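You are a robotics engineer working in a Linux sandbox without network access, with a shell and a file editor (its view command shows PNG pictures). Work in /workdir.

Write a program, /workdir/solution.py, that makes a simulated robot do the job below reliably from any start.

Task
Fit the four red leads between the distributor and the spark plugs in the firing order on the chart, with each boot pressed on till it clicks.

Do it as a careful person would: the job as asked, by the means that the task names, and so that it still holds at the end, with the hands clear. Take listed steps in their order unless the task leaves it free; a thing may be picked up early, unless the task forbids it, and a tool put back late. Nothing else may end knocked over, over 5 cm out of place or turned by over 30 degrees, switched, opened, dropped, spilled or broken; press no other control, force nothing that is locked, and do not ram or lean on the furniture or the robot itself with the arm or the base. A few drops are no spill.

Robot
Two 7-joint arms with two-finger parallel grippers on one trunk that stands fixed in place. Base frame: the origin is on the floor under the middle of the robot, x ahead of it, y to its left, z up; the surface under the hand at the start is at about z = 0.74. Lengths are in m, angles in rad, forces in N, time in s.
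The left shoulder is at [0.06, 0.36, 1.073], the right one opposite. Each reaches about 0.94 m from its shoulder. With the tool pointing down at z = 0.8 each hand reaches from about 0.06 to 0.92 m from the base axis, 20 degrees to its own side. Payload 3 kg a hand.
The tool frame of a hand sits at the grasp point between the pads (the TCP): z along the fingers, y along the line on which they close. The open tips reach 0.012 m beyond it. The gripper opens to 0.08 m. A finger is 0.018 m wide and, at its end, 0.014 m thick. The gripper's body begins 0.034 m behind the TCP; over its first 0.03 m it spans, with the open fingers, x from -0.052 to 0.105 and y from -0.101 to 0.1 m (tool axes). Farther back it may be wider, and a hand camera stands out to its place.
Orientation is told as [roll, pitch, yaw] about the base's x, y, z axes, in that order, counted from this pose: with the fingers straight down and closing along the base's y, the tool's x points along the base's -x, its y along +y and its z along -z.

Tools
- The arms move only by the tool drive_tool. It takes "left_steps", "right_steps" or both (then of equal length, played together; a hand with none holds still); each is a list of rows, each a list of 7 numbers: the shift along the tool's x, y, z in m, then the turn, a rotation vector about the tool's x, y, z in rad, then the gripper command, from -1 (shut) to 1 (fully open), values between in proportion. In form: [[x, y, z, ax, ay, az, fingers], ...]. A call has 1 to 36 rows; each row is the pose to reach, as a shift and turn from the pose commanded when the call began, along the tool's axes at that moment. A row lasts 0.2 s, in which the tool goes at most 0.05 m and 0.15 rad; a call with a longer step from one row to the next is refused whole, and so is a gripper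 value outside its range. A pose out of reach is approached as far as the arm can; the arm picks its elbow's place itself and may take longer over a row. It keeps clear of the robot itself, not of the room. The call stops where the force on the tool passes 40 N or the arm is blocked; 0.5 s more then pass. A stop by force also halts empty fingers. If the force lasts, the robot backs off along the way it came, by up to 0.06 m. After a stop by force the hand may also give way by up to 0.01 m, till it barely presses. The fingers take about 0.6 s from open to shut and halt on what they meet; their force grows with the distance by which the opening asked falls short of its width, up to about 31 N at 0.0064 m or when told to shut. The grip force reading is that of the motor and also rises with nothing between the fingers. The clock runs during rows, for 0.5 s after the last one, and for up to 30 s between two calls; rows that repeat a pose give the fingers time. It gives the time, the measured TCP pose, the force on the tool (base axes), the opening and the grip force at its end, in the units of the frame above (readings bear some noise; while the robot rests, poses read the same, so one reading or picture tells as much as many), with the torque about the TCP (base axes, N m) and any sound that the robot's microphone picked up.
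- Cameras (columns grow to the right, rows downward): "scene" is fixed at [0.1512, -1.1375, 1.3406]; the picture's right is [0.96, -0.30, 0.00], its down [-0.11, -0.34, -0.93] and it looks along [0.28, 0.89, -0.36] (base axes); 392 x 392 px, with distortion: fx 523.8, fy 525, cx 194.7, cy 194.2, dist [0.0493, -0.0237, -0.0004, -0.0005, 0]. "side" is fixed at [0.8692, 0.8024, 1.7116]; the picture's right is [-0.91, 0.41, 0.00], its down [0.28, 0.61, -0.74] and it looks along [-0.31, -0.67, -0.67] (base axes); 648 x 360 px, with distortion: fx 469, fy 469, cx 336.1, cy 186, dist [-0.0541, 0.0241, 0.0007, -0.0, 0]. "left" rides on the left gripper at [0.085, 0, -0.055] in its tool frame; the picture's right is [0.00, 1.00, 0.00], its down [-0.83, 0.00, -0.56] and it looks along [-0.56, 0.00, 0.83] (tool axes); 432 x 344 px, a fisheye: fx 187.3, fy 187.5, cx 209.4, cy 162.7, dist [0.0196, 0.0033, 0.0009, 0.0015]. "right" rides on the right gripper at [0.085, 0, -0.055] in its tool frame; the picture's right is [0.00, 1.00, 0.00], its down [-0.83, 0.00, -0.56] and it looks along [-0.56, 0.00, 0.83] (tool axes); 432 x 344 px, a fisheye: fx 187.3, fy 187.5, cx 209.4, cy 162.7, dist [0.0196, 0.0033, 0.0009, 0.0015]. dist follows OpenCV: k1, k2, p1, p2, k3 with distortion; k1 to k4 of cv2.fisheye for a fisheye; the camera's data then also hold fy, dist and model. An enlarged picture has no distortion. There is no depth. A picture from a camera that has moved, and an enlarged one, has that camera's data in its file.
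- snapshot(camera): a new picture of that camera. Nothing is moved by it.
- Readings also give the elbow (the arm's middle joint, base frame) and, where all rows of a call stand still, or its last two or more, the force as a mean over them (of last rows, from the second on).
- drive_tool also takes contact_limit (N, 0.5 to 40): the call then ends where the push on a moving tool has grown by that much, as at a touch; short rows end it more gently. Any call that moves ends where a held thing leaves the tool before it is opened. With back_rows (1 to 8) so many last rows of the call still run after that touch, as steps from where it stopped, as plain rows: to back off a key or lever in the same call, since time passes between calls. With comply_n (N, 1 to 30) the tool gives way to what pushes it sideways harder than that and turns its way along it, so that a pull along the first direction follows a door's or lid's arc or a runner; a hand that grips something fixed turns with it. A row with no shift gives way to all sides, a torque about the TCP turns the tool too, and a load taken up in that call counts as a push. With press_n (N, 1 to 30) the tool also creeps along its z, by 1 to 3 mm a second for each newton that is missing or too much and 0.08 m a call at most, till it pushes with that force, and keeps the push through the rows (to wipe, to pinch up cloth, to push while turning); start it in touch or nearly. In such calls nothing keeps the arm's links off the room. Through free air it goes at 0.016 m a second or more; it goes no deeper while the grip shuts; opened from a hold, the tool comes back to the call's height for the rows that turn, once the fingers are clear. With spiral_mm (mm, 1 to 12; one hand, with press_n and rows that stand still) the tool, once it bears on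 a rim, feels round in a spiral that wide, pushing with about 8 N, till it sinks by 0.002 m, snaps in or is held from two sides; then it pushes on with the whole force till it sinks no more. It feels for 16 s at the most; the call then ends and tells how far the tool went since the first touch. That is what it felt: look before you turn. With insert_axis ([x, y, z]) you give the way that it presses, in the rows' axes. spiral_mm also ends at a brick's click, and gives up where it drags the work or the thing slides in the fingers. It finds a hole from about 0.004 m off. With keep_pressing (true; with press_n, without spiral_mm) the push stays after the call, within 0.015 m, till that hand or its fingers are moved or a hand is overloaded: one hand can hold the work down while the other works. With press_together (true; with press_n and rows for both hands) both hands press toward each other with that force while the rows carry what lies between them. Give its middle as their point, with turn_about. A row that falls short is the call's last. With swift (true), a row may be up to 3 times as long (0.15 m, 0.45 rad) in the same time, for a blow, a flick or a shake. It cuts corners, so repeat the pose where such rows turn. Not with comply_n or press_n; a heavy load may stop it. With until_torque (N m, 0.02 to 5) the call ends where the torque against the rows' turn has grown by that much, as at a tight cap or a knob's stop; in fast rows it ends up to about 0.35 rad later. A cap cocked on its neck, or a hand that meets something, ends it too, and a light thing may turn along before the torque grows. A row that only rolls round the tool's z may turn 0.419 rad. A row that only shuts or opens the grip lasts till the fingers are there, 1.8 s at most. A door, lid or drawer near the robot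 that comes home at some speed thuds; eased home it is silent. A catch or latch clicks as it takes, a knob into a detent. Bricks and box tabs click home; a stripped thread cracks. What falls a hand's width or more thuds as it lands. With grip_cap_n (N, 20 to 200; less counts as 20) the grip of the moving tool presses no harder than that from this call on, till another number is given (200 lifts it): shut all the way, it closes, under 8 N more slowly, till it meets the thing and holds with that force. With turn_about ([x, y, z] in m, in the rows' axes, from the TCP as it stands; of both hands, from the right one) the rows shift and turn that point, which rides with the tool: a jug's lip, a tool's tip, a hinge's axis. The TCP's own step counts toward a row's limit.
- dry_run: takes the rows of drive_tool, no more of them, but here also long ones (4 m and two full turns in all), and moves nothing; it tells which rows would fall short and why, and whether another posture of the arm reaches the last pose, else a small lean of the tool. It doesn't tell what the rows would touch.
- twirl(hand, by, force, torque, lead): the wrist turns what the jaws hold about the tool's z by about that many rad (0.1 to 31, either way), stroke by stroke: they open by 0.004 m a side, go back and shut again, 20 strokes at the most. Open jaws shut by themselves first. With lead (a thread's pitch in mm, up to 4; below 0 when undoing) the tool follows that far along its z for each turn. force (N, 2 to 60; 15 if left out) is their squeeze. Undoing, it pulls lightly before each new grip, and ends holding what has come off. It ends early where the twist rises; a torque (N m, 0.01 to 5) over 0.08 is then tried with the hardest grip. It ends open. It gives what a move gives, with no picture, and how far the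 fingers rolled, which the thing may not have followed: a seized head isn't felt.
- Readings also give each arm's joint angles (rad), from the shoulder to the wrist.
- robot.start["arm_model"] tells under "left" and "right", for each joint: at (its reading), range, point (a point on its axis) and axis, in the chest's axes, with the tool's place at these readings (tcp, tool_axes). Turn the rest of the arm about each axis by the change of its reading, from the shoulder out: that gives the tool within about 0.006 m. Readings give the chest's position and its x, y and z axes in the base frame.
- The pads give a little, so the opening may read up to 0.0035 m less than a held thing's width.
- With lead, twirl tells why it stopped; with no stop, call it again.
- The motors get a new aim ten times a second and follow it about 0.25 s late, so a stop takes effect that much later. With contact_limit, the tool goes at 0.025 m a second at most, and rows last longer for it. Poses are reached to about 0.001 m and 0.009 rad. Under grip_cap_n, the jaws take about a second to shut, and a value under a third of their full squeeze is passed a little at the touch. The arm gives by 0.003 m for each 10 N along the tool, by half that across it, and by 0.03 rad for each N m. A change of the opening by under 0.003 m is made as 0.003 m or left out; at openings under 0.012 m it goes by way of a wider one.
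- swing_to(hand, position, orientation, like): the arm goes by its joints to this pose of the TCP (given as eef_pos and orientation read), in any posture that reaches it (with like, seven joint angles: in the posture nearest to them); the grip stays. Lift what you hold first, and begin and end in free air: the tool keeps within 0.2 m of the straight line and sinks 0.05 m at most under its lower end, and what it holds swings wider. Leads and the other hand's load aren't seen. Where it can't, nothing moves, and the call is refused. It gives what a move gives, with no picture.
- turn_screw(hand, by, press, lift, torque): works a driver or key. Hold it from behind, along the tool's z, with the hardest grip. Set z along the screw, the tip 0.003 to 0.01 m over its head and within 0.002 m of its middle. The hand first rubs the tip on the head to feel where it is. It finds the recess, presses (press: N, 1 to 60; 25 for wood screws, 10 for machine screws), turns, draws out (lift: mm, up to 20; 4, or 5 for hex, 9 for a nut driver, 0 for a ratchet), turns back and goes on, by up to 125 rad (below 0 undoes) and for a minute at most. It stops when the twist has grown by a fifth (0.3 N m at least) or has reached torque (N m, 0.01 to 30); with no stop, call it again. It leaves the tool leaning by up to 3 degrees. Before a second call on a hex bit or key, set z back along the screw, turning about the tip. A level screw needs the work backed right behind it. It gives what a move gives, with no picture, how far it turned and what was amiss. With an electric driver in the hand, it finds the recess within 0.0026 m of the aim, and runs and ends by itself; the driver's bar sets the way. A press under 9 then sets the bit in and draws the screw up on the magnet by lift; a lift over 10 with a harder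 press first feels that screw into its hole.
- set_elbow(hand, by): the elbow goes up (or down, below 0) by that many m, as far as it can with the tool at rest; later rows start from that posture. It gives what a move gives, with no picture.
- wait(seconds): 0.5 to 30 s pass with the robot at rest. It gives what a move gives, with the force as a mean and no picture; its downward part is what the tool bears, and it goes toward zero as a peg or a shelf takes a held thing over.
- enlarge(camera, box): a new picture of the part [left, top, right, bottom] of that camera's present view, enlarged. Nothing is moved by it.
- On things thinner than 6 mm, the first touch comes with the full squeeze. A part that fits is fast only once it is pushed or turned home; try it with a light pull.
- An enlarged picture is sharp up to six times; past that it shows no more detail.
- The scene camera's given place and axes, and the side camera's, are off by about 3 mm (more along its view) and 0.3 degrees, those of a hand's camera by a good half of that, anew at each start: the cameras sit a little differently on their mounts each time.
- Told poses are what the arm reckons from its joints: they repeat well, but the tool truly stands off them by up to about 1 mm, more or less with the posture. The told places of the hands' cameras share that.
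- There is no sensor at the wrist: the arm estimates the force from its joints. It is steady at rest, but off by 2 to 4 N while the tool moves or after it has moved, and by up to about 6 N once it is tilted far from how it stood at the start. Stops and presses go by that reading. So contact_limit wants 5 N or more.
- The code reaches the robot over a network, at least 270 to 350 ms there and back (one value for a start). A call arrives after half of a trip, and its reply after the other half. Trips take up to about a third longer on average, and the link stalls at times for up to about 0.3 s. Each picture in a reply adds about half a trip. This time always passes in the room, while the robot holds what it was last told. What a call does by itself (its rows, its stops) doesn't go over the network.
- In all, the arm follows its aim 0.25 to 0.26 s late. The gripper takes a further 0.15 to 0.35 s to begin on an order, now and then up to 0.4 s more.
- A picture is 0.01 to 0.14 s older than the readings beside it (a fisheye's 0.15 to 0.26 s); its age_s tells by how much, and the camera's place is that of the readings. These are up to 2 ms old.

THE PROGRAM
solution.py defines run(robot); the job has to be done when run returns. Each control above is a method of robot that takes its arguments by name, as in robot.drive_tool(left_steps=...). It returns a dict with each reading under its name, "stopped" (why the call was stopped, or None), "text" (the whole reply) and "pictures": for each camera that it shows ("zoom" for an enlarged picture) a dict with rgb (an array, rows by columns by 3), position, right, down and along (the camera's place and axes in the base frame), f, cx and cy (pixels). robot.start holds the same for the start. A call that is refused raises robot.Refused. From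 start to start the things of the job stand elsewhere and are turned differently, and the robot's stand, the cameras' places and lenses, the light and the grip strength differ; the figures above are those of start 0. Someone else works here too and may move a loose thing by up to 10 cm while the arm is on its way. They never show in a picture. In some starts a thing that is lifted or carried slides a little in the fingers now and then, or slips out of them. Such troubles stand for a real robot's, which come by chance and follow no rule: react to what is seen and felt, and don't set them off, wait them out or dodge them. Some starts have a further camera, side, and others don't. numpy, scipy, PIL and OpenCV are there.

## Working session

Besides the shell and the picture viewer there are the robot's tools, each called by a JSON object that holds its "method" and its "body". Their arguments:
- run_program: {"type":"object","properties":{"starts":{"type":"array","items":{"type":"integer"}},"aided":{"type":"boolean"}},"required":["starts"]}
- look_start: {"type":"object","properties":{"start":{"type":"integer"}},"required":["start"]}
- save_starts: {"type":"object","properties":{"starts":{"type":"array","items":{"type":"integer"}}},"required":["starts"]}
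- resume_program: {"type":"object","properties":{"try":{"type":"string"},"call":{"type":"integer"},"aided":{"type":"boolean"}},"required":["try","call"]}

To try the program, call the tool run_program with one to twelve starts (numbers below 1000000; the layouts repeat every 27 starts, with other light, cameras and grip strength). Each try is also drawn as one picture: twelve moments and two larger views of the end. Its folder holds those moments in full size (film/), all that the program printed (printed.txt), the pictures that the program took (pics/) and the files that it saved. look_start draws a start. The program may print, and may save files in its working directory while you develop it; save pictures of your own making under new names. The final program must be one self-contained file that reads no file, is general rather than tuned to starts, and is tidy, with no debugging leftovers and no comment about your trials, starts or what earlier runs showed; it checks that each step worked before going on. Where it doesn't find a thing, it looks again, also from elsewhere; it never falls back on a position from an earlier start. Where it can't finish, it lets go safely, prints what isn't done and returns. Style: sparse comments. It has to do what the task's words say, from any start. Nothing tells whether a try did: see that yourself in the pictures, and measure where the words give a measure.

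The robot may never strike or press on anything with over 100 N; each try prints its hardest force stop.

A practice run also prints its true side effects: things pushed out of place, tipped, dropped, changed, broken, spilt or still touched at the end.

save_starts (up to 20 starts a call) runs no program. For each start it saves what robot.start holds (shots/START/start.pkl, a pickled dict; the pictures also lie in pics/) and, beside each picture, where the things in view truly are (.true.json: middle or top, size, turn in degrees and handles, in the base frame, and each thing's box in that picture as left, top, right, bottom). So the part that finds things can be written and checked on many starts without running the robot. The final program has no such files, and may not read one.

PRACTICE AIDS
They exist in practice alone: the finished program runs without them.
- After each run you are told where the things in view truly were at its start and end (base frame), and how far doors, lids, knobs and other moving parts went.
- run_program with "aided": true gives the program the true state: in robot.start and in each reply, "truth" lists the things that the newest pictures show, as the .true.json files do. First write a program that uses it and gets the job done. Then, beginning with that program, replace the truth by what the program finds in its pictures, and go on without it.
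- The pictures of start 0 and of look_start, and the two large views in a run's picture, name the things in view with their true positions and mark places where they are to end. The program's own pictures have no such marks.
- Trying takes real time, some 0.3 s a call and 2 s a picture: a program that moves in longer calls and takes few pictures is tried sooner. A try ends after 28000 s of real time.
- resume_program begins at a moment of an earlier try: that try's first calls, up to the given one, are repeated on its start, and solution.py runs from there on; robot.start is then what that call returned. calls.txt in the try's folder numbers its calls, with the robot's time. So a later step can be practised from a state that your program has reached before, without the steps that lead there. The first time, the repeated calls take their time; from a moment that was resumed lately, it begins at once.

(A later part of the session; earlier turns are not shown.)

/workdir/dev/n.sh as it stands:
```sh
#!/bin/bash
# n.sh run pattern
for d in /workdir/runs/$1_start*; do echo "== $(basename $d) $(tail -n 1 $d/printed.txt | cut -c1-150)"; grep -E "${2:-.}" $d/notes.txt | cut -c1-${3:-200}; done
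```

{"method": "run_program", "body": {"starts": [0,3,13,6], "aided": true}}

```text
start 0: the program ran to its end; ended at 1284 s after 634 calls; force stops 0; side effects: none; picture: runs/018_start0/film.png
truly, at the start (base frame, m): red plug lead middle [0.435, 0.021, 0.744]; lead boot middle [0.454, 0.192, 0.749], turned -8.0 degrees; lead boot middle [0.421, -0.15, 0.749], turned -105.0 degrees; red plug lead middle [0.454, -0.1, 0.744]; lead boot middle [0.473, 0.071, 0.749], turned 24.0 degrees; lead boot middle [0.432, -0.271, 0.749], turned 149.0 degrees; red plug lead middle [0.641, -0.094, 0.744]; lead boot middle [0.641, 0.078, 0.749], turned -5.0 degrees; lead boot middle [0.641, -0.266, 0.749], turned -8.0 degrees; red plug lead middle [0.683, -0.099, 0.744]; lead boot middle [0.685, 0.073, 0.749], turned -6.0 degrees; lead boot middle [0.68, -0.271, 0.749], turned -176.0 degrees; firing order chart middle [0.846, -0.145, 0.873], turned -95.0 degrees
truly, at the end (base frame, m): red plug lead middle [0.556, -0.093, 0.953]; lead boot middle [0.572, -0.027, 0.896], turned -106.0 degrees; lead boot middle [0.55, -0.135, 0.835], turned -92.0 degrees; red plug lead middle [0.539, -0.005, 0.953]; lead boot middle [0.55, 0.036, 0.835], turned -108.0 degrees; lead boot middle [0.527, -0.072, 0.896], turned -95.0 degrees; red plug lead middle [0.626, -0.096, 0.744]; lead boot middle [0.64, 0.075, 0.749], turned -9.0 degrees; lead boot middle [0.637, -0.266, 0.749], turned -171.0 degrees; red plug lead middle [0.45, -0.044, 0.744]; lead boot middle [0.435, 0.128, 0.749], turned 8.0 degrees; lead boot middle [0.451, -0.215, 0.749], turned 178.0 degrees
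truly, parts that move: brown mailer right lid wing turns from 90 (shut) to 0 (open) degrees: 0 at the start, 0 to 0 on the way, 0 at the end; brown mailer tuck flap turns from 90 (shut) to 0 (open) degrees: -0 at the start, -0 to -0 on the way, -0 at the end; brown mailer right back ear turns from 90 (shut) to 0 (open) degrees: 0 at the start, 0 to 0 on the way, 0 at the end
Trying again: the hands have no way to these terminals
Trying again: the hands have no way to these terminals
Trying again: the hands have no way to these terminals
Trying again: the hands have no way to these terminals
Trying again: the hands have no way to these terminals
Trying again: the hands have no way to these terminals
Trying again: the hands have no way to these terminals
Trying again: the hands have no way to these terminals
Trying again: the hands have no way to these terminals
Trying again: the hands have no way to these terminals
Trying again: the hands have no way to these terminals
Trying again: the hands have no way to these terminals
Not done: the lead for plug 4 is not fitted.
Not done: the lead for plug 1 is not fitted.

start 3: the program ran to its end; ended at 755 s after 410 calls; force stops 2, the hardest at 45 N; side effects: none; picture: runs/018_start3/film.png
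truly, at the start (base frame, m): red plug lead middle [0.298, 0.088, 0.744]; lead boot middle [0.316, 0.259, 0.749], turned -7.0 degrees; lead boot middle [0.284, -0.083, 0.749], turned 0.0 degrees; red plug lead middle [0.271, -0.001, 0.744]; lead boot middle [0.289, 0.17, 0.749], turned 12.0 degrees; lead boot middle [0.254, -0.172, 0.749], turned 179.0 degrees; red plug lead middle [0.504, 0.113, 0.744]; lead boot middle [0.512, 0.285, 0.749], turned -7.0 degrees; lead boot middle [0.497, -0.059, 0.749], turned -10.0 degrees; red plug lead middle [0.565, 0.029, 0.744]; lead boot middle [0.567, 0.201, 0.749], turned -6.0 degrees; lead boot middle [0.563, -0.143, 0.749], turned -176.0 degrees; firing order chart middle [0.716, 0.023, 0.873], turned -97.0 degrees; brown mailer right lid wing middle [0.722, -0.442, 0.741], turned to 0.0 degrees (shut 90.0, open 0.0); bearing shell carton middle [0.9, -0.25, 0.75], turned 176.0 degrees; brown mailer right back ear middle [0.821, -0.431, 0.741], turned to 0.0 degrees (shut 90.0, open 0.0)
truly, at the end (base frame, m): red plug lead middle [0.413, -0.098, 0.952]; lead boot middle [0.423, -0.022, 0.895], turned -59.0 degrees; lead boot middle [0.4, -0.15, 0.835], turned 175.0 degrees; red plug lead middle [0.394, 0.042, 0.953]; lead boot middle [0.4, 0.085, 0.835], turned -135.0 degrees; lead boot middle [0.377, -0.022, 0.896], turned -136.0 degrees; red plug lead middle [0.407, -0.043, 0.953]; lead boot middle [0.422, 0.022, 0.895], turned -107.0 degrees; lead boot middle [0.4, -0.085, 0.834], turned -92.0 degrees; red plug lead middle [0.397, 0.091, 0.952]; lead boot middle [0.4, 0.15, 0.834], turned -50.0 degrees; lead boot middle [0.378, 0.022, 0.896], turned 170.0 degrees
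truly, parts that move: brown mailer right lid wing turns from 90 (shut) to 0 (open) degrees: 0 at the start, 0 to 0 on the way, 0 at the end; brown mailer right back ear turns from 90 (shut) to 0 (open) degrees: 0 at the start, 0 to 0 on the way, 0 at the end

start 13: the program ran to its end; ended at 1067 s after 532 calls; force stops 0; side effects: ht boot1b on the floor; ht boot1a is still touched; picture: runs/018_start13/film.png
truly, at the start (base frame, m): red plug lead middle [0.419, 0.036, 0.744]; lead boot middle [0.43, 0.208, 0.749], turned 2.0 degrees; lead boot middle [0.408, -0.136, 0.749], turned 12.0 degrees; red plug lead middle [0.427, -0.084, 0.744]; lead boot middle [0.446, 0.087, 0.749], turned -4.0 degrees; lead boot middle [0.414, -0.256, 0.749], turned 162.0 degrees; red plug lead middle [0.664, -0.034, 0.744]; lead boot middle [0.663, 0.138, 0.749], turned -4.0 degrees; lead boot middle [0.665, -0.207, 0.749], turned -7.0 degrees; red plug lead middle [0.705, -0.18, 0.744]; lead boot middle [0.688, -0.009, 0.749], turned 0.0 degrees; lead boot middle [0.723, -0.352, 0.749], turned -170.0 degrees; firing order chart middle [0.866, 0.042, 0.873], turned -91.0 degrees
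truly, at the end (base frame, m): red plug lead middle [0.246, -0.004, 0.058]; lead boot middle [0.127, 0.064, 0.156], turned -55.0 degrees; lead boot middle [0.391, -0.077, 0.009], turned 64.0 degrees; red plug lead middle [0.543, -0.005, 0.954]; lead boot middle [0.55, 0.035, 0.835], turned -88.0 degrees; lead boot middle [0.528, -0.071, 0.895], turned -108.0 degrees; red plug lead middle [0.448, -0.057, 0.745]; lead boot middle [0.464, 0.114, 0.749], turned -6.0 degrees; lead boot middle [0.43, -0.228, 0.749], turned 179.0 degrees; red plug lead middle [0.559, -0.095, 0.953]; lead boot middle [0.572, -0.027, 0.896], turned -91.0 degrees; lead boot middle [0.55, -0.135, 0.835], turned -110.0 degrees
truly, parts that move: brown mailer right lid wing turns from 90 (shut) to 0 (open) degrees: 0 at the start, 0 to 0 on the way, 0 at the end; brown mailer tuck flap turns from 90 (shut) to 0 (open) degrees: -0 at the start, -0 to -0 on the way, -0 at the end; brown mailer right back ear turns from 90 (shut) to 0 (open) degrees: 0 at the start, 0 to 0 on the way, 0 at the end; brown mailer lid turns from 90 (shut) to 0 (open) degrees: -0 at the start, -0 to -0 on the way, -0 at the end
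Trying again: the hands have no way to these terminals
Trying again: the hands have no way to these terminals
Trying again: the hands have no way to these terminals
Trying again: the hands have no way to these terminals
Trying again: the hands have no way to these terminals
Trying again: the hands have no way to these terminals
Trying again: the hands have no way to these terminals
Trying again: the free end of the lead is no longer where it was seen
Trying again: the free end of the lead is no longer where it was seen
Trying again: the free end of the lead is no longer where it was seen
Trying again: the free end of the lead is no longer where it was seen
Trying again: the free end of the lead is no longer where it was seen
Not done: the lead for plug 4 is not fitted.
Not done: the lead for plug 1 is not fitted.

start 6: the program ran to its end; ended at 733 s after 378 calls; force stops 0; side effects: none; picture: runs/018_start6/film.png
truly, at the start (base frame, m): red plug lead middle [0.463, 0.093, 0.744]; lead boot middle [0.451, 0.265, 0.749], turned 0.0 degrees; lead boot middle [0.475, -0.079, 0.749], turned -3.0 degrees; red plug lead middle [0.501, -0.027, 0.744]; lead boot middle [0.494, 0.145, 0.749], turned -3.0 degrees; lead boot middle [0.509, -0.198, 0.749], turned -173.0 degrees; red plug lead middle [0.721, 0.086, 0.744]; lead boot middle [0.743, 0.256, 0.749], turned -6.0 degrees; lead boot middle [0.692, -0.084, 0.749], turned -13.0 degrees; red plug lead middle [0.714, -0.132, 0.744]; lead boot middle [0.749, 0.037, 0.749], turned 26.0 degrees; lead boot middle [0.678, -0.3, 0.749], turned 160.0 degrees
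truly, at the end (base frame, m): red plug lead middle [0.617, -0.048, 0.952]; lead boot middle [0.622, 0.022, 0.895], turned -105.0 degrees; lead boot middle [0.6, -0.085, 0.834], turned -49.0 degrees; red plug lead middle [0.592, 0.1, 0.951]; lead boot middle [0.6, 0.15, 0.834], turned -141.0 degrees; lead boot middle [0.578, 0.022, 0.896], turned -92.0 degrees; red plug lead middle [0.598, 0.045, 0.952]; lead boot middle [0.6, 0.085, 0.834], turned -59.0 degrees; lead boot middle [0.578, -0.022, 0.895], turned -147.0 degrees; red plug lead middle [0.612, -0.1, 0.95]; lead boot middle [0.623, -0.022, 0.896], turned 0.0 degrees; lead boot middle [0.6, -0.15, 0.834], turned 158.0 degrees
truly, parts that move: brown mailer right lid wing turns from 90 (shut) to 0 (open) degrees: 0 at the start, 0 to 0 on the way, 0 at the end; brown mailer tuck flap turns from 90 (shut) to 0 (open) degrees: -0 at the start, -0 to -0 on the way, -0 at the end; brown mailer lid turns from 90 (shut) to 0 (open) degrees: -0 at the start, -0 to -0 on the way, -0 at the end
```

```bash
cd /workdir && grep -vE " (grip|chart|shut) " runs/018_start13/notes.txt | cut -c1-150 | head -130
```

```text
16 c14 head [549.98 -50.05 740.00] [-1.6 0.5 -2.8 -2.2 1.7 -1.8 2.2 0.1 -2.2 0.6 1.6 -2.4] [(0, 4), (1, 5), (2, 6), (3, 7)]
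19 c17 plan r6@90:0.0 l2@-90:0.0
36 c26 pick 9 right 0.372 0 37 [0.72 -0.35 0.75] err [-0.6 -0.2 -0.0] tilt 90/90
54 c28 prepare right 0.333 0.334
60 c32 close 0.785 err [-0.3 0.1 0.3] tilt 90/90
74 c36 share 1 [0.35, 0.32, 0.29, 0.24, 0.2]
76 c37 prepare left 0.586 0.586
82 c42 hang 2 1 off [7.6 3.2 3.1] 16.8 err [-0.4 -0.4 -0.0] tilt 17/16
85 c44 near 0.992 err [0.1 0.5 0.3] tilt 15/16
99 c50 prepare right 0.711 0.717
104 c55 hang 2 1 off [3.5 -0.6 -0.1] 14.7 err [-0.4 0.3 -0.2] tilt 15/14
108 c57 near 0.76 err [-0.2 0.5 -0.3] tilt 14/14
112 c61 plan r6@90:0.0 l2@-90:0.0
133 c68 spiral [-0.3 -0.3 4.9] [2.80 -1.20 -0.70] : it sank and bears again, or is held fro
144 c77 push True 4.9:2 4.9:5 4.9:10 4.8:13 4.6:15 4.1:17 3.5:19 3.5:21 0.8:19
164 c87 spiral [0.2 2.1 3.8] [1.30 -0.90 2.90]  it sank and bears again, or is held from
172 c94 push True 3.8:5 3.8:7 3.7:11 3.7:13 2.6:12 1.4:12 0.4:12
184 c103 plan r7@140:0.1 l3@5:1.3
198 c112 pick 6 left 0.371 0 37 [0.43 0.21 0.75] err [-0.6 0.5 -0.0] tilt 90/90
213 c114 prepare left 0.589 0.612
219 c118 close 0.9 err [-0.0 -1.3 0.6] tilt 90/90
233 c122 share 1 [0.35, 0.32, 0.29, 0.24, 0.2]
236 c123 prepare right 0.4 0.4
241 c128 hang 2 1 off [0.1 -0.1 1.9] 17.7 err [0.1 1.4 -1.2] tilt 18/16
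244 c130 near 0.792 err [-0.5 -0.0 0.6] tilt 16/16
260 c136 prepare left -0.345 0.218
266 c137 swung 3.4 1.8 0.218 -0.199
274 c142 hang 2 1 off [-21.5 0.1 8.6] 16.9 err [2.3 -0.9 -0.6] tilt 17/16
278 c144 near 0.987 err [0.6 -1.3 0.2] tilt 17/16
283 c148 TROUBLE the hands have no way to these terminals
283 c148 plan r7@140:0.1 l3@5:1.3
300 c152 share 1 [np.float64(0.31), np.float64(0.27), np.float64(0.24), np.float64(0.19), np.float64(0.15)]
303 c153 prepare left -0.16 0.117
305 c154 swung 0.49 0.733 0.117 -0.17
311 c159 hang 2 1 off [8.0 -2.0 5.2] 15.1 err [-0.0 -0.5 0.0] tilt 15/14
314 c161 near 0.915 err [0.2 1.1 0.6] tilt 13/14
328 c167 prepare right 0.571 0.579
337 c172 hang 2 1 off [26.1 -1.5 12.5] 22.5 err [-0.9 1.3 -0.6] tilt 23/21
341 c174 near 0.92 err [-0.2 -1.0 0.9] tilt 21/21
345 c178 TROUBLE the hands have no way to these terminals
345 c178 plan r7@140:0.1 l3@5:1.3
362 c182 share 1 [np.float64(0.31), np.float64(0.27), np.float64(0.24), np.float64(0.19), np.float64(0.15)]
365 c183 prepare left -0.191 0.13
366 c184 swung 0.002 0.585 0.13 -0.19
372 c189 hang 2 1 off [22.8 -4.3 16.5] 21.6 err [-0.3 -0.9 0.4] tilt 22/21
375 c191 near 0.9 err [-0.8 1.3 0.6] tilt 21/21
389 c197 prepare right 0.547 0.579
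398 c202 hang 2 1 off [34.1 -3.0 14.2] 21.2 err [0.1 -2.1 2.1] tilt 21/23
401 c204 near 0.811 err [-0.8 -0.1 -0.2] tilt 20/23
406 c208 TROUBLE the hands have no way to these terminals
406 c208 plan r7@140:0.1 l3@5:1.3
424 c212 share 1 [np.float64(0.31), np.float64(0.27), np.float64(0.24), np.float64(0.19), np.float64(0.15)]
426 c213 prepare left -0.197 0.128
428 c214 swung 0 0.572 0.128 -0.197
433 c219 hang 2 1 off [20.8 -4.7 10.3] 19.6 err [-0.2 -0.3 0.2] tilt 20/19
436 c221 near 0.907 err [-0.6 0.4 1.0] tilt 18/19
450 c227 prepare right 0.489 0.579
459 c232 hang 2 1 off [24.8 -10.4 5.0] 20.4 err [-0.2 0.5 -0.1] tilt 20/19
462 c234 near 0.841 err [0.6 0.0 -0.0] tilt 19/19
467 c238 TROUBLE the hands have no way to these terminals
467 c238 plan r7@140:0.1 l3@5:1.3
484 c242 share 1 [np.float64(0.31), np.float64(0.27), np.float64(0.24), np.float64(0.19), np.float64(0.15)]
487 c243 prepare left -0.222 0.129
488 c244 swung 0 0.513 0.129 -0.222
494 c249 hang 2 1 off [23.8 0.5 5.9] 19.8 err [-0.2 -0.1 0.8] tilt 20/19
497 c251 near 0.9 err [-0.9 0.6 1.3] tilt 18/19
512 c257 prepare right -0.259 0.579
514 c258 swung 0.294 0.0121 0.376 0.366
523 c263 hang 2 1 off [24.9 -1.2 17.3] 22.4 err [-0.0 -0.4 0.2] tilt 22/22
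526 c265 near 0.887 err [0.4 -0.7 0.3] tilt 22/22
530 c269 TROUBLE the hands have no way to these terminals
530 c269 plan r7@140:0.1 l3@5:1.3
548 c273 share 1 [0.35, 0.32, 0.29, 0.24, 0.2]
551 c274 prepare right 0.145 0.4
553 c275 swung 0.401 0.0452 0.307 0.316
558 c280 hang 2 1 off [-7.5 9.0 4.1] 12.3 err [-0.5 1.5 -1.0] tilt 12/11
562 c282 near 0.847 err [-0.6 0.5 0.2] tilt 10/11
578 c288 prepare left -0.158 0.211
579 c289 swung 0.0245 1.2 0.211 -0.174
587 c294 hang 2 1 off [-34.4 1.8 4.8] 15.7 err [0.4 -0.2 1.7] tilt 16/15
590 c296 near 1 err [0.8 -1.1 0.4] tilt 15/15
595 c300 TROUBLE the hands have no way to these terminals
630 c315 plan l5@-90:0.0 r1@25:0.2
647 c324 pick 4 right 0.826 0 -8.78e-15 [0.41 -0.26 0.75] err [0.2 -1.3 -0.1] tilt 90/90
661 c326 prepare right 0.166 0.394
664 c327 swung 1.55 0.0374 0.333 0.359
669 c331 close 0.807 err [-0.0 -0.8 0.2] tilt 90/90
683 c335 share 1 [0.35, 0.32, 0.29, 0.24, 0.2]
685 c336 prepare left 0.257 0.613
686 c337 swung 0.0288 0.026 0.3 0.28
692 c342 hang 2 1 off [0.3 3.9 5.7] 16.9 err [0.3 0.3 0.6] tilt 17/16
695 c344 near 0.992 err [-0.1 1.1 0.9] tilt 16/16
710 c350 prepare right -0.328 0.411
711 c351 swung 0.0517 0.498 0.338 -0.18
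716 c356 hang 2 1 off [4.6 -0.7 2.6] 16.1 err [1.7 0.2 -0.5] tilt 16/15
720 c358 near 1 err [-0.4 -0.4 0.6] tilt 15/15
724 c362 plan l5@-90:0.0 r1@30:1.6
740 c369 spiral [-0.0 0.9 4.6] [0.90 -0.80 1.50]  it sank and bears again, or is held from
751 c378 push True 4.6:4 4.6:7 4.6:9 4.6:12 4.5:14 4.1:17 3.5:20 3.0:21 0.6:19
770 c388 spiral [0.6 0.7 4.2] [2.00 -1.50 1.10] : it sank and bears again, or is held fro
781 c397 push True 4.2:4 4.1:7 4.1:13 3.8:15 3.7:16 3.0:19 1.1:17 0.9:20 -1.0:18
792 c406 plan l4@-140:0.1 r0@-5:0.7
806 c415 pick 2 left 1.4 0 -24 [0.66 0.14 0.75] err [-0.8 -0.4 -0.0] tilt 90/90
818 c417 prepare left 0.33 0.588
824 c421 close 0.629 err [-0.6 0.2 0.6] tilt 90/90
837 c425 share 1 [np.float64(0.25), np.float64(0.22), np.float64(0.19), np.float64(0.15), np.float64(0.1)]
840 c426 prepare right -0.703 0.0435
842 c427 swung 0.067 0.539 0.0432 -0.83
847 c432 hang 2 1 off [-0.3 -3.1 5.7] 17.1 err [-0.3 0.4 0.6] tilt 17/16
850 c434 near 0.758 err [-0.2 -0.6 0.6] tilt 16/16
865 c440 prepare left 0.395 0.5
874 c445 hang 2 1 off [26.3 -0.6 12.9] 18 err [4.2 4.4 2.8] tilt 18/18
878 c447 near 0.999 err [1.3 1.6 0.5] tilt 19/18
882 c451 TROUBLE the hands have no way to these terminals
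882 c451 plan l4@-140:0.1 r0@-5:0.7
898 c455 share 1 [np.float64(0.3), np.float64(0.27), np.float64(0.25), np.float64(0.23), np.float64(0.16)]
901 c456 prepare left 0.23 0.354
903 c457 swung 0.709 0.186 0.302 0.284
908 c462 hang 2 1 off [-6.3 -93.5 -22.7] 16.3 err [-0.4 -0.1 0.2] tilt 16/17
912 c464 near 0.498 err [-0.5 -0.4 0.9] tilt 19/17
912 c464 TROUBLE the free end of the lead is no longer where it was seen
920 c467 plan l4@-140:0.1 r0@-5:0.7
926 c468 share 1 [np.float64(0.3), np.float64(0.27), np.float64(0.25), np.float64(0.23), np.float64(0.16)]
929 c469 prepare left 0.289 0.355
935 c474 hang 2 1 off [-6.6 -93.4 -22.3] 16.3 err [-0.6 0.0 0.5] tilt 16/17
939 c476 near 0.499 err [-0.3 -1.0 0.5] tilt 19/17
939 c476 TROUBLE the free end of the lead is no longer where it was seen
948 c479 plan l4@-140:0.1 r0@-5:0.7
954 c480 share 1 [np.float64(0.3), np.float64(0.27), np.float64(0.25), np.float64(0.23), np.float64(0.16)]
957 c481 prepare left 0.291 0.355
```

```bash
cd /workdir && dev/n.sh 018 "push|spiral|!!|swung|refused" 140 | sed 's/: it sank.*//; s/ it sank.*//'; grep -h " chart " runs/018*/notes.txt | cut -d' ' -f4- | sort | uniq -c | sort -rn | head -12
```

```text
== 018_start0 Not done: the lead for plug 1 is not fitted.
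131 c68 spiral [-0.2 5.6 8.1] [0.20 0.60 2.10] 
145 c79 push True 8.1:9 7.6:15 7.2:16 6.8:18 6.4:21 5.7:23 5.3:26 4.7:25 3.9:28 3.0:29 2.4:30
163 c89 spiral [-0.2 1.3 4.2] [-2.60 0.40 2.60] 
176 c99 push True 4.2:4 4.2:7 4.2:9 4.2:13 4.1:15 3.7:16 3.3:18 2.9:20 2.9:20 -0.1:19
222 c120 swung 1.91 0.0961 0.437 0.367
249 c130 swung 3.44 0.664 0.129 -0.157
337 c173 swung 0.0284 1.42 0.219 -0.16
376 c190 swung 0.429 0.655 0.131 -0.16
401 c204 swung 0.214 0.0627 0.321 0.365
465 c234 swung 0.0355 1.43 0.226 -0.16
504 c251 swung 0.409 0.68 0.13 -0.159
568 c281 swung 0.306 0.084 0.329 0.325
594 c295 swung 0.0344 1.5 0.213 -0.16
646 c318 swung 0.166 0.00195 0.335 0.334
649 c320 swung 0.261 0.0706 0.329 0.381
686 c337 swung 0.124 0.0775 0.239 0.225
710 c347 swung 1.03 0.105 0.288 0.158
767 c378 spiral [-0.6 -3.5 16.1] [-4.10 -0.10 2.60] 
779 c385 spiral [0.1 0.9 4.8] [0.40 0.90 2.70] 
789 c393 push True 4.8:5 4.8:8 4.8:13 4.7:15 4.2:17 3.7:19 3.6:20 0.6:17
812 c403 spiral [-0.9 -1.1 3.9] [-0.50 0.10 1.80] 
823 c412 push True 3.9:4 3.9:8 3.9:13 3.8:16 3.6:18 3.4:21 3.0:24 2.5:24 0.1:22
889 c442 swung 0.713 0.0261 0.303 0.286
915 c456 swung 0.295 1.1 0.132 -0.745
952 c473 swung 0.0273 0.511 0.0457 -0.848
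1014 c503 swung 0.0408 0.482 0.0448 -0.894
1101 c546 swung 0.493 0.828 0.125 -0.727
1138 c563 swung 0.109 0.451 0.0457 -1.05
1224 c606 swung 0.147 1.12 0.135 -0.701
== 018_start13 Not done: the lead for plug 1 is not fitted.
133 c68 spiral [-0.3 -0.3 4.9] [2.80 -1.20 -0.70] 
144 c77 push True 4.9:2 4.9:5 4.9:10 4.8:13 4.6:15 4.1:17 3.5:19 3.5:21 0.8:19
164 c87 spiral [0.2 2.1 3.8] [1.30 -0.90 2.90] 
172 c94 push True 3.8:5 3.8:7 3.7:11 3.7:13 2.6:12 1.4:12 0.4:12
266 c137 swung 3.4 1.8 0.218 -0.199
305 c154 swung 0.49 0.733 0.117 -0.17
366 c184 swung 0.002 0.585 0.13 -0.19
428 c214 swung 0 0.572 0.128 -0.197
488 c244 swung 0 0.513 0.129 -0.222
514 c258 swung 0.294 0.0121 0.376 0.366
553 c275 swung 0.401 0.0452 0.307 0.316
579 c289 swung 0.0245 1.2 0.211 -0.174
664 c327 swung 1.55 0.0374 0.333 0.359
686 c337 swung 0.0288 0.026 0.3 0.28
711 c351 swung 0.0517 0.498 0.338 -0.18
740 c369 spiral [-0.0 0.9 4.6] [0.90 -0.80 1.50] 
751 c378 push True 4.6:4 4.6:7 4.6:9 4.6:12 4.5:14 4.1:17 3.5:20 3.0:21 0.6:19
770 c388 spiral [0.6 0.7 4.2] [2.00 -1.50 1.10] 
781 c397 push True 4.2:4 4.1:7 4.1:13 3.8:15 3.7:16 3.0:19 1.1:17 0.9:20 -1.0:18
842 c427 swung 0.067 0.539 0.0432 -0.83
903 c457 swung 0.709 0.186 0.302 0.284
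== 018_start3 
76 c38 swung 0.184 0.00615 0.333 0.333
132 c69 spiral [-0.3 0.3 3.5] [0.70 3.60 -2.80] 
142 c77 !! stopped in row 1 (right hand): the force on the tool passed its limit at 45 N (the readings are from after the stop); the command
142 c77 push False 3.5:0 3.5:4 3.5:7 3.0:12 3.0:14 2.4:16 0.8:13 -0.2:-4
154 c84 spiral [-0.4 2.3 11.1] [1.00 0.40 -0.70] 
168 c95 push True 8.5:-2 6.2:2 4.0:5 3.7:7 3.4:10 2.8:13 2.7:15 2.2:17 0.3:13 0.2:16 -1.9:15
187 c105 spiral [-0.1 -1.2 2.4] [0.50 2.30 -0.40] 
195 c111 push True 2.4:3 2.4:6 2.4:8 0.9:8 0.4:9 -1.3:10
239 c132 swung 1.56 0.606 0.226 -0.805
264 c142 swung 0.79 0.00601 0.136 0.136
290 c156 swung 1.22 0.0179 0.332 0.333
323 c174 spiral [0.2 0.7 5.0] [-0.40 0.50 -1.60] 
334 c183 push True 5.0:2 5.0:5 5.0:8 4.9:10 4.7:13 4.2:16 3.8:18 2.0:16 1.0:16
358 c193 spiral [-0.0 -0.1 2.0] [2.30 1.20 0.00] 
366 c199 push True 2.0:2 2.0:5 2.0:11 1.9:14 0.5:13 -1.2:12
414 c220 swung 0.631 0.106 0.0914 0.0334
437 c230 swung 0.135 0.02 0.341 0.339
462 c244 swung 0.608 0.0619 0.163 0.117
496 c262 spiral [6.4 5.4 0.2] [1.50 2.40 2.10] 
511 c274 !! stopped in row 2 (left hand): the force on the tool passed its limit at 40 N (the readings are from after the stop); the command
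511 c274 push False 0.2:4 0.2:7 0.1:10 0.1:16 -0.0:19 -0.0:22 -0.1:25 -0.3:28 -0.3:33 -0.7:35 -1.0:34 -1.7:1
525 c281 spiral [-1.2 -3.0 13.3] [3.20 2.60 1.30] 
540 c293 push True 13.0:9 12.6:16 6.8:5 5.5:9 5.2:11 4.8:13 4.1:16 3.8:17 3.3:20 2.8:22 1.1:20 0.2:22
564 c303 spiral [-0.9 0.7 3.3] [1.00 0.40 0.30] 
572 c310 push True 3.3:4 3.3:7 3.3:11 2.9:17 2.2:17 0.6:15 -1.1:14
612 c331 swung 0.248 0.00407 0.307 0.306
637 c341 swung 1.16 0.00614 0.0975 0.101
693 c372 spiral [-0.5 -0.4 4.8] [2.30 1.60 2.40] 
702 c380 push True 4.8:6 4.8:9 4.6:16 4.2:16 4.0:19 3.3:22 0.9:18 -0.3:18
723 c390 spiral [-0.2 0.6 3.7] [1.20 0.20 -1.70] 
733 c398 push True 3.7:1 3.7:4 3.6:10 3.1:12 3.0:14 2.2:16 0.4:14 -0.9:14
== 018_start6 
136 c68 spiral [0.3 -0.7 6.1] [1.50 1.10 0.90] 
146 c75 push True 6.1:5 6.0:12 5.6:14 5.2:17 4.7:20 2.2:18 0.9:18
166 c85 spiral [-0.3 0.9 4.3] [0.30 -1.70 0.90] 
180 c96 push True 4.3:3 4.3:5 4.2:7 4.2:9 4.2:11 3.8:15 3.7:15 3.3:17 2.6:19 0.4:16 -0.8:17
252 c126 swung 2.72 0.358 0.174 -0.0832
310 c157 spiral [0.6 -1.3 6.6] [0.10 -2.60 2.70] 
319 c164 push True 6.6:10 5.7:16 5.5:17 5.1:19 3.2:19 2.7:20 0.9:18
340 c174 spiral [1.5 -0.2 3.7] [-0.50 -3.00 2.80] 
352 c183 push True 3.7:4 3.7:6 3.6:11 3.4:12 3.0:14 2.7:15 2.0:16 0.9:16 -0.2:16
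426 c213 swung 3.08 0.17 0.27 0.146
451 c227 swung 0.65 0.0889 0.304 0.366
492 c249 spiral [-0.4 0.9 4.0] [1.90 -1.40 1.20] 
499 c255 push True 4.0:4 4.0:6 4.0:11 3.9:13 1.9:10 0.5:8
525 c265 spiral [-1.4 -1.4 4.8] [-1.20 1.10 2.30] 
536 c274 push True 4.8:4 4.8:7 4.8:12 4.8:15 4.5:16 4.1:19 3.4:21 1.9:18 -0.1:19
602 c304 swung 1.59 0.00808 0.306 0.305
629 c318 swung 0.589 0.556 0.233 -0.179
662 c336 spiral [0.1 1.0 5.6] [0.40 1.20 2.70] 
675 c346 push True 5.6:4 5.6:7 5.6:9 5.1:13 5.1:14 4.9:16 4.5:19 3.9:20 1.4:18 -0.2:18
696 c356 spiral [-0.6 -0.4 5.1] [0.50 -0.70 2.20] 
707 c365 push True 5.1:4 5.1:6 5.1:11 5.1:14 4.8:15 4.2:16 3.7:19 3.7:20 1.1:17
      3 [4.5 -0.8 12.2]
      2 [11.3 2.4 -25.7]
      1 [3.8 -0.0 0.0]
      1 [2.8 -4.0 59.3]
      1 [2.1 0.8 1.3]
      1 [2.1 0.8 0.0]
      1 [2.1 0.8 -6.1]
      1 [11.2 2.1 -16.5]
      1 [11.2 1.7 -20.9]
      1 [11.2 -0.8 25.7]
      1 [1.7 1.3 9.1]
      1 [1.7 1.1 4.4]
```

```bash
cd /workdir; ls; wc -l src/*.py; cat src/a_base.py
```

```text
__pycache__
dev
pics
runs
shots
solution.py
src
start0
  309 src/a_base.py
  128 src/b_head.py
  226 src/c_leads.py
  176 src/d_site.py
   78 src/e_stance.py
   59 src/l_links.py
  121 src/m_rig.py
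  413 src/r_job.py
 1510 total
"""Fits four ignition leads between the distributor and the spark plugs.

Each lead is lifted from the bench by one end. The hands then catch its hanging
boots in turn till both hold one well, and press them on one after the other.
"""
from collections import namedtuple
from copy import copy
from functools import cached_property
from itertools import permutations, product

import cv2
import numpy as np
from scipy.ndimage import map_coordinates, maximum_filter
from scipy.optimize import least_squares, linear_sum_assignment
from scipy.spatial import cKDTree
from scipy.spatial.transform import Rotation

X, Y, Z = np.eye(3)
BENCH = 0.74
CLEAR_Z = 1.10

# Shapes of the parts; heights count from the bench.
HEAD_HALF = np.array([0.05, 0.18])
HEAD_TOP = 0.048
TOWERS = [(-0.022, 0.022), (-0.022, -0.022), (0.022, 0.022), (0.022, -0.022)]
PLUGS = [(0.0, 0.150), (0.0, 0.085), (0.0, -0.085), (0.0, -0.150)]
TIPS = np.array([(*xy, 0.152) for xy in TOWERS] + [(*xy, 0.090) for xy in PLUGS])
BRASS_DROP = 0.0022
SEAT_DEPTH = 0.020
BOOT_RADIUS, BOOT_LENGTH = 0.009, 0.048
CABLE_RADIUS, CABLE_LENGTH = 0.0035, 0.30


class Trouble(Exception):
    """A step did not work out."""


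def norm(v):
    return np.linalg.norm(v, axis=-1)


def unit(v):
    v = np.asarray(v, float)
    return v / (norm(v)[..., None] + 1e-12)


def turn(axis, angle):
    return Rotation.from_rotvec(np.asarray(axis, float) * angle).as_matrix()


def heading(yaw):
    return np.array([np.cos(yaw), np.sin(yaw), 0.0])


def across(v, axis):
    return v - axis * np.sum(v * axis, axis=-1, keepdims=True)


def angle_between(a, b):
    return np.arccos(np.clip(np.sum(unit(a) * unit(b), axis=-1), -1, 1))


def ramp(value, low, high):
    return np.clip((value - low) / (high - low), 0, 1)


def grid(*axes):
    return np.stack(np.meshgrid(*axes, indexing="ij"), -1)


def line(a, b, step):
    return np.linspace(a, b, int(np.ceil(norm(np.subtract(b, a)) / step)) + 1)


class Pose(namedtuple("Pose", "p R")):
    def out(self, points):
        return np.asarray(points) @ self.R.T + self.p

    def into(self, points):
        return (np.asarray(points) - self.p) @ self.R

    def shifted(self, by):
        return Pose(self.p + by, self.R)

    def at_height(self, z):
        return self.shifted((z - self.p[2]) * Z)

    def backed(self, by):
        return self.shifted(-by * self.R[:, 2])

    def toward(self, other, share):
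        spin = Rotation.from_matrix(self.R.T @ other.R).as_rotvec()
        return Pose(self.p + share * (other.p - self.p), self.R @ turn(spin, share))

    def turn_to(self, other):
        return Rotation.from_matrix(self.R.T @ other.R).magnitude()


def standing(x, y, yaw):
    return Pose(np.array([x, y, BENCH]), turn(Z, yaw))


def grip_frame(axis, forward, slant):
    """Tool axes for a boot whose mouth points along axis, with the camera on the mouth's side."""
    forward = unit(across(forward, axis))
    z = np.sin(slant) * axis + np.cos(slant) * forward
    x = np.cos(slant) * axis - np.sin(slant) * forward
    return np.column_stack([x, np.cross(z, x), z])


def aimed(yaw, dip):
    """Tool axes with the fingers pointing along yaw and dipping by that angle."""
    return grip_frame(-Z, heading(yaw), dip)


def hand_boxes(gap):
    """The hand as boxes in tool axes: fingers first, then body, camera and wrist."""
    half = gap / 2
    fingers = [((-0.009, half, -0.012), (0.009, half + 0.014, 0.012)),
               ((-0.010, half + 0.004, -0.019), (0.010, half + 0.020, -0.012)),
               ((-0.010, half + 0.010, -0.035), (0.010, half + 0.026, -0.019))]
    mirrored = [((a[0], -b[1], a[2]), (b[0], -a[1], b[2])) for a, b in fingers]
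    return np.array(fingers + mirrored + [
        ((-0.020, -0.102, -0.060), (0.020, 0.102, -0.035)),
        ((-0.030, -0.102, -0.110), (0.030, 0.102, -0.060)),
        ((-0.053, -0.017, -0.081), (-0.020, 0.017, -0.046)),
        ((0.078, -0.013, -0.082), (0.110, 0.013, -0.050)),
        ((0.030, -0.007, -0.101), (0.080, 0.007, -0.068)),
        ((-0.045, -0.055, -0.200), (0.045, 0.055, -0.110)),
        ((-0.055, -0.060, -0.360), (0.055, 0.060, -0.200))])


class Boot(namedtuple("Boot", "neck axis")):
    """neck: where the cable enters; axis: from there toward the mouth."""

    def at(self, along):
        return self.neck + np.multiply.outer(along, self.axis)

    @property
    def mouth(self):
        return self.at(BOOT_LENGTH)

    @property
    def middle(self):
        return self.at(BOOT_LENGTH / 2)

    def out_of(self, pose):
        return Boot(pose.out(self.neck), pose.R @ self.axis)

    def into(self, pose):
        return Boot(pose.into(self.neck), self.axis @ pose.R)


class View:
    """A picture with its camera's geometry and colour maps."""

    def __init__(self, picture, gains=1.0):
        self.rgb = (picture["rgb"] * gains).astype(np.float32)
        self.size = np.array(self.rgb.shape[1::-1])
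        self.position = np.array(picture["position"], float)
        self.axes = np.array([picture["right"], picture["down"], picture["along"]], float)
        self.focal = np.array([picture["f"], picture.get("fy", picture["f"])], float)
        self.centre = np.array([picture["cx"], picture["cy"]], float)
        self.model, self.dist = picture.get("model"), picture.get("dist")
        self.hidden = np.zeros(self.rgb.shape[:2], np.uint8)
        if self.model == "fisheye":
            pixels = grid(*map(np.arange, self.size)).transpose(1, 0, 2)
            self.hidden[norm(pixels - self.centre) > 1.1 * self.focal[0]] = 1

    def hide_hand(self, pose, gap, within):
        """Leaves out the pixels covered by those parts of this hand that lie within that range."""
        for low, high in hand_boxes(gap) + [[-0.002], [0.002]]:
            cuts = line(low, high, 0.04)[:, 1]
            for span in zip(cuts, cuts[1:]):
                corners = pose.out(grid([low[0], high[0]], span, [low[2], high[2]]).reshape(-1, 3))
                sights = corners - self.position
                if (sights @ self.axes[2]).min() > 0.02 and norm(sights).min() < within:
                    pixels = np.clip(self.project(corners), -5000, 5000).astype(np.int32)
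                    cv2.fillConvexPoly(self.hidden, cv2.convexHull(pixels), 1)

    def corrected(self, error):
        """The same view, with the camera shifted and turned in its own axes."""
        view = copy(self)
        view.position, view.axes = self.position + error[:3] @ self.axes, turn(error[3:], 1) @ self.axes
        return view

    def seen_from(self, pose):
        """The same view, placed in that pose's axes."""
        view = copy(self)
        view.position, view.axes = pose.into(self.position), self.axes @ pose.R
        return view

    def project(self, points):
        x, y, z = np.moveaxis((np.asarray(points) - self.position) @ self.axes.T, -1, 0)
        if self.model == "fisheye":
            r = np.hypot(x, y) + 1e-12
            t = np.arctan2(r, z)
            scale = t * np.polyval([*self.dist[::-1], 1], t * t) / r
        else:
            scale = 1 / np.maximum(z, 1e-6)
            if self.model:
                r2 = np.minimum((x * x + y * y) * scale ** 2, 1)
                scale = scale * (1 + r2 * (self.dist[0] + r2 * self.dist[1]))
        return np.stack([x * scale, y * scale], -1) * self.focal + self.centre

    def ray(self, pixel):
        flat = (pixel - self.centre) / self.focal
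        if self.model == "fisheye":
            angle = spread = norm(flat) + 1e-9
            for _ in range(4):
                angle = spread / np.polyval([*self.dist[::-1], 1], angle ** 2)
            flat = flat * np.tan(angle) / spread
        return unit(np.append(flat, 1) @ self.axes)

    def scale(self, point):
        return self.focal[0] / norm(point - self.position)

    def sample(self, image, points):
        """The map's values at these points, NaN where the view doesn't show them."""
        pixels = np.moveaxis(self.project(points), -1, 0)[::-1]
        hidden = map_coordinates(self.hidden, pixels, order=0, cval=1)
        return np.where(hidden, np.nan, map_coordinates(image, pixels, order=1))

    @cached_property
    def smooth(self):
        return cv2.GaussianBlur(self.rgb, (0, 0), 0.7).transpose(2, 0, 1)

    @cached_property
    def grey(self):
        return self.smooth.mean(0)

    @cached_property
    def light(self):
        return np.log(self.grey + 12)

    @cached_property
    def red(self):
        r, g, b = self.smooth
        return ramp((r - np.maximum(g, b)) / (r + 15), 0.15, 0.45)

    @cached_property
    def off_red(self):
        """Pixels from the nearest red."""
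        return cv2.distanceTransform((self.red < 0.6).astype(np.uint8), cv2.DIST_L2, 3)

    @cached_property
    def black(self):
        level = np.median(self.light[self.hidden == 0])
        tint = np.ptp(self.smooth, axis=0) / (self.smooth.max(0) + 25)
        return ramp(max(level, 4.4) - self.light, 0.05, 0.35) * ramp(tint, 0.3, 0.15)

    @cached_property
    def blue(self):
        r, g, b = self.smooth
        return ramp((b - (r + g) / 2) / (b + 15), 0.04, 0.14)

    @cached_property
    def brass_spots(self):
        r, g, b = self.smooth
        brass = (np.minimum(r, 2 * g - 0.5 * r) - b) / (r + 25) > 0.3
        brass = cv2.morphologyEx(brass.astype(np.uint8), cv2.MORPH_CLOSE, np.ones((3, 3), np.uint8))
        _, labels, stats, _ = cv2.connectedComponentsWithStats(brass)
        spots = [(-1e4, -1e4)]
        for label in np.flatnonzero((stats[:, 4] > 4) & (stats[:, 4] < 5000)):
            hull = cv2.moments(cv2.convexHull(cv2.findNonZero((labels == label).astype(np.uint8))))
            if hull["m00"] > 0:
                spots.append((hull["m10"] / hull["m00"], hull["m01"] / hull["m00"]))
        return cKDTree(spots)


def white_balance(picture):
    """Channel gains that take a camera's colour cast off the green bench."""
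    view = View(picture)
    spots = grid(np.arange(0.3, 0.8, 0.01), np.arange(-0.45, 0.3, 0.01), [BENCH]).reshape(-1, 3)
    colours = np.array([view.sample(channel, spots) for channel in view.smooth]).T
    colours = colours[colours.min(1) > 25]
    if len(colours) < 200:
        return np.ones(3)
    chroma = colours / colours[:, 1:2]
    greyness = chroma.sum(1)
    green = np.median(chroma[greyness < np.median(greyness)], axis=0)
    return np.clip(np.array([0.90, 1.0, 0.87]) / green, 0.75, 1.3)


def mean_over(views, colour, points, unseen=0.0):
    """A colour map at these points, averaged over the views that show them."""
    values = np.array([view.sample(getattr(view, colour), points) for view in views])
    count = np.isfinite(values).sum(0)
    return np.where(count > 0, np.nansum(values, 0) / np.maximum(count, 1), unseen)


def search_pose(score, centre, spans, rounds):
    """Narrowing grid search over x, y and yaw; score takes many poses at once."""
    centre, spans = np.array(centre, float), np.array(spans, float)
    steps = grid(*[np.linspace(-1, 1, 7)] * 3).reshape(-1, 3)
    for _ in range(rounds):
        poses = centre + steps * spans
        scores = score(poses)
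        centre, spans = poses[scores.argmax()], spans * 0.45
    return centre, scores.max()


def place(poses, points):
    x, y, yaw = poses.T[:, :, None]
    px, py, pz = np.asarray(points).T
    c, s = np.cos(yaw), np.sin(yaw)
    return np.stack([x + c * px - s * py, y + s * px + c * py, BENCH + pz + 0 * x], -1)
```

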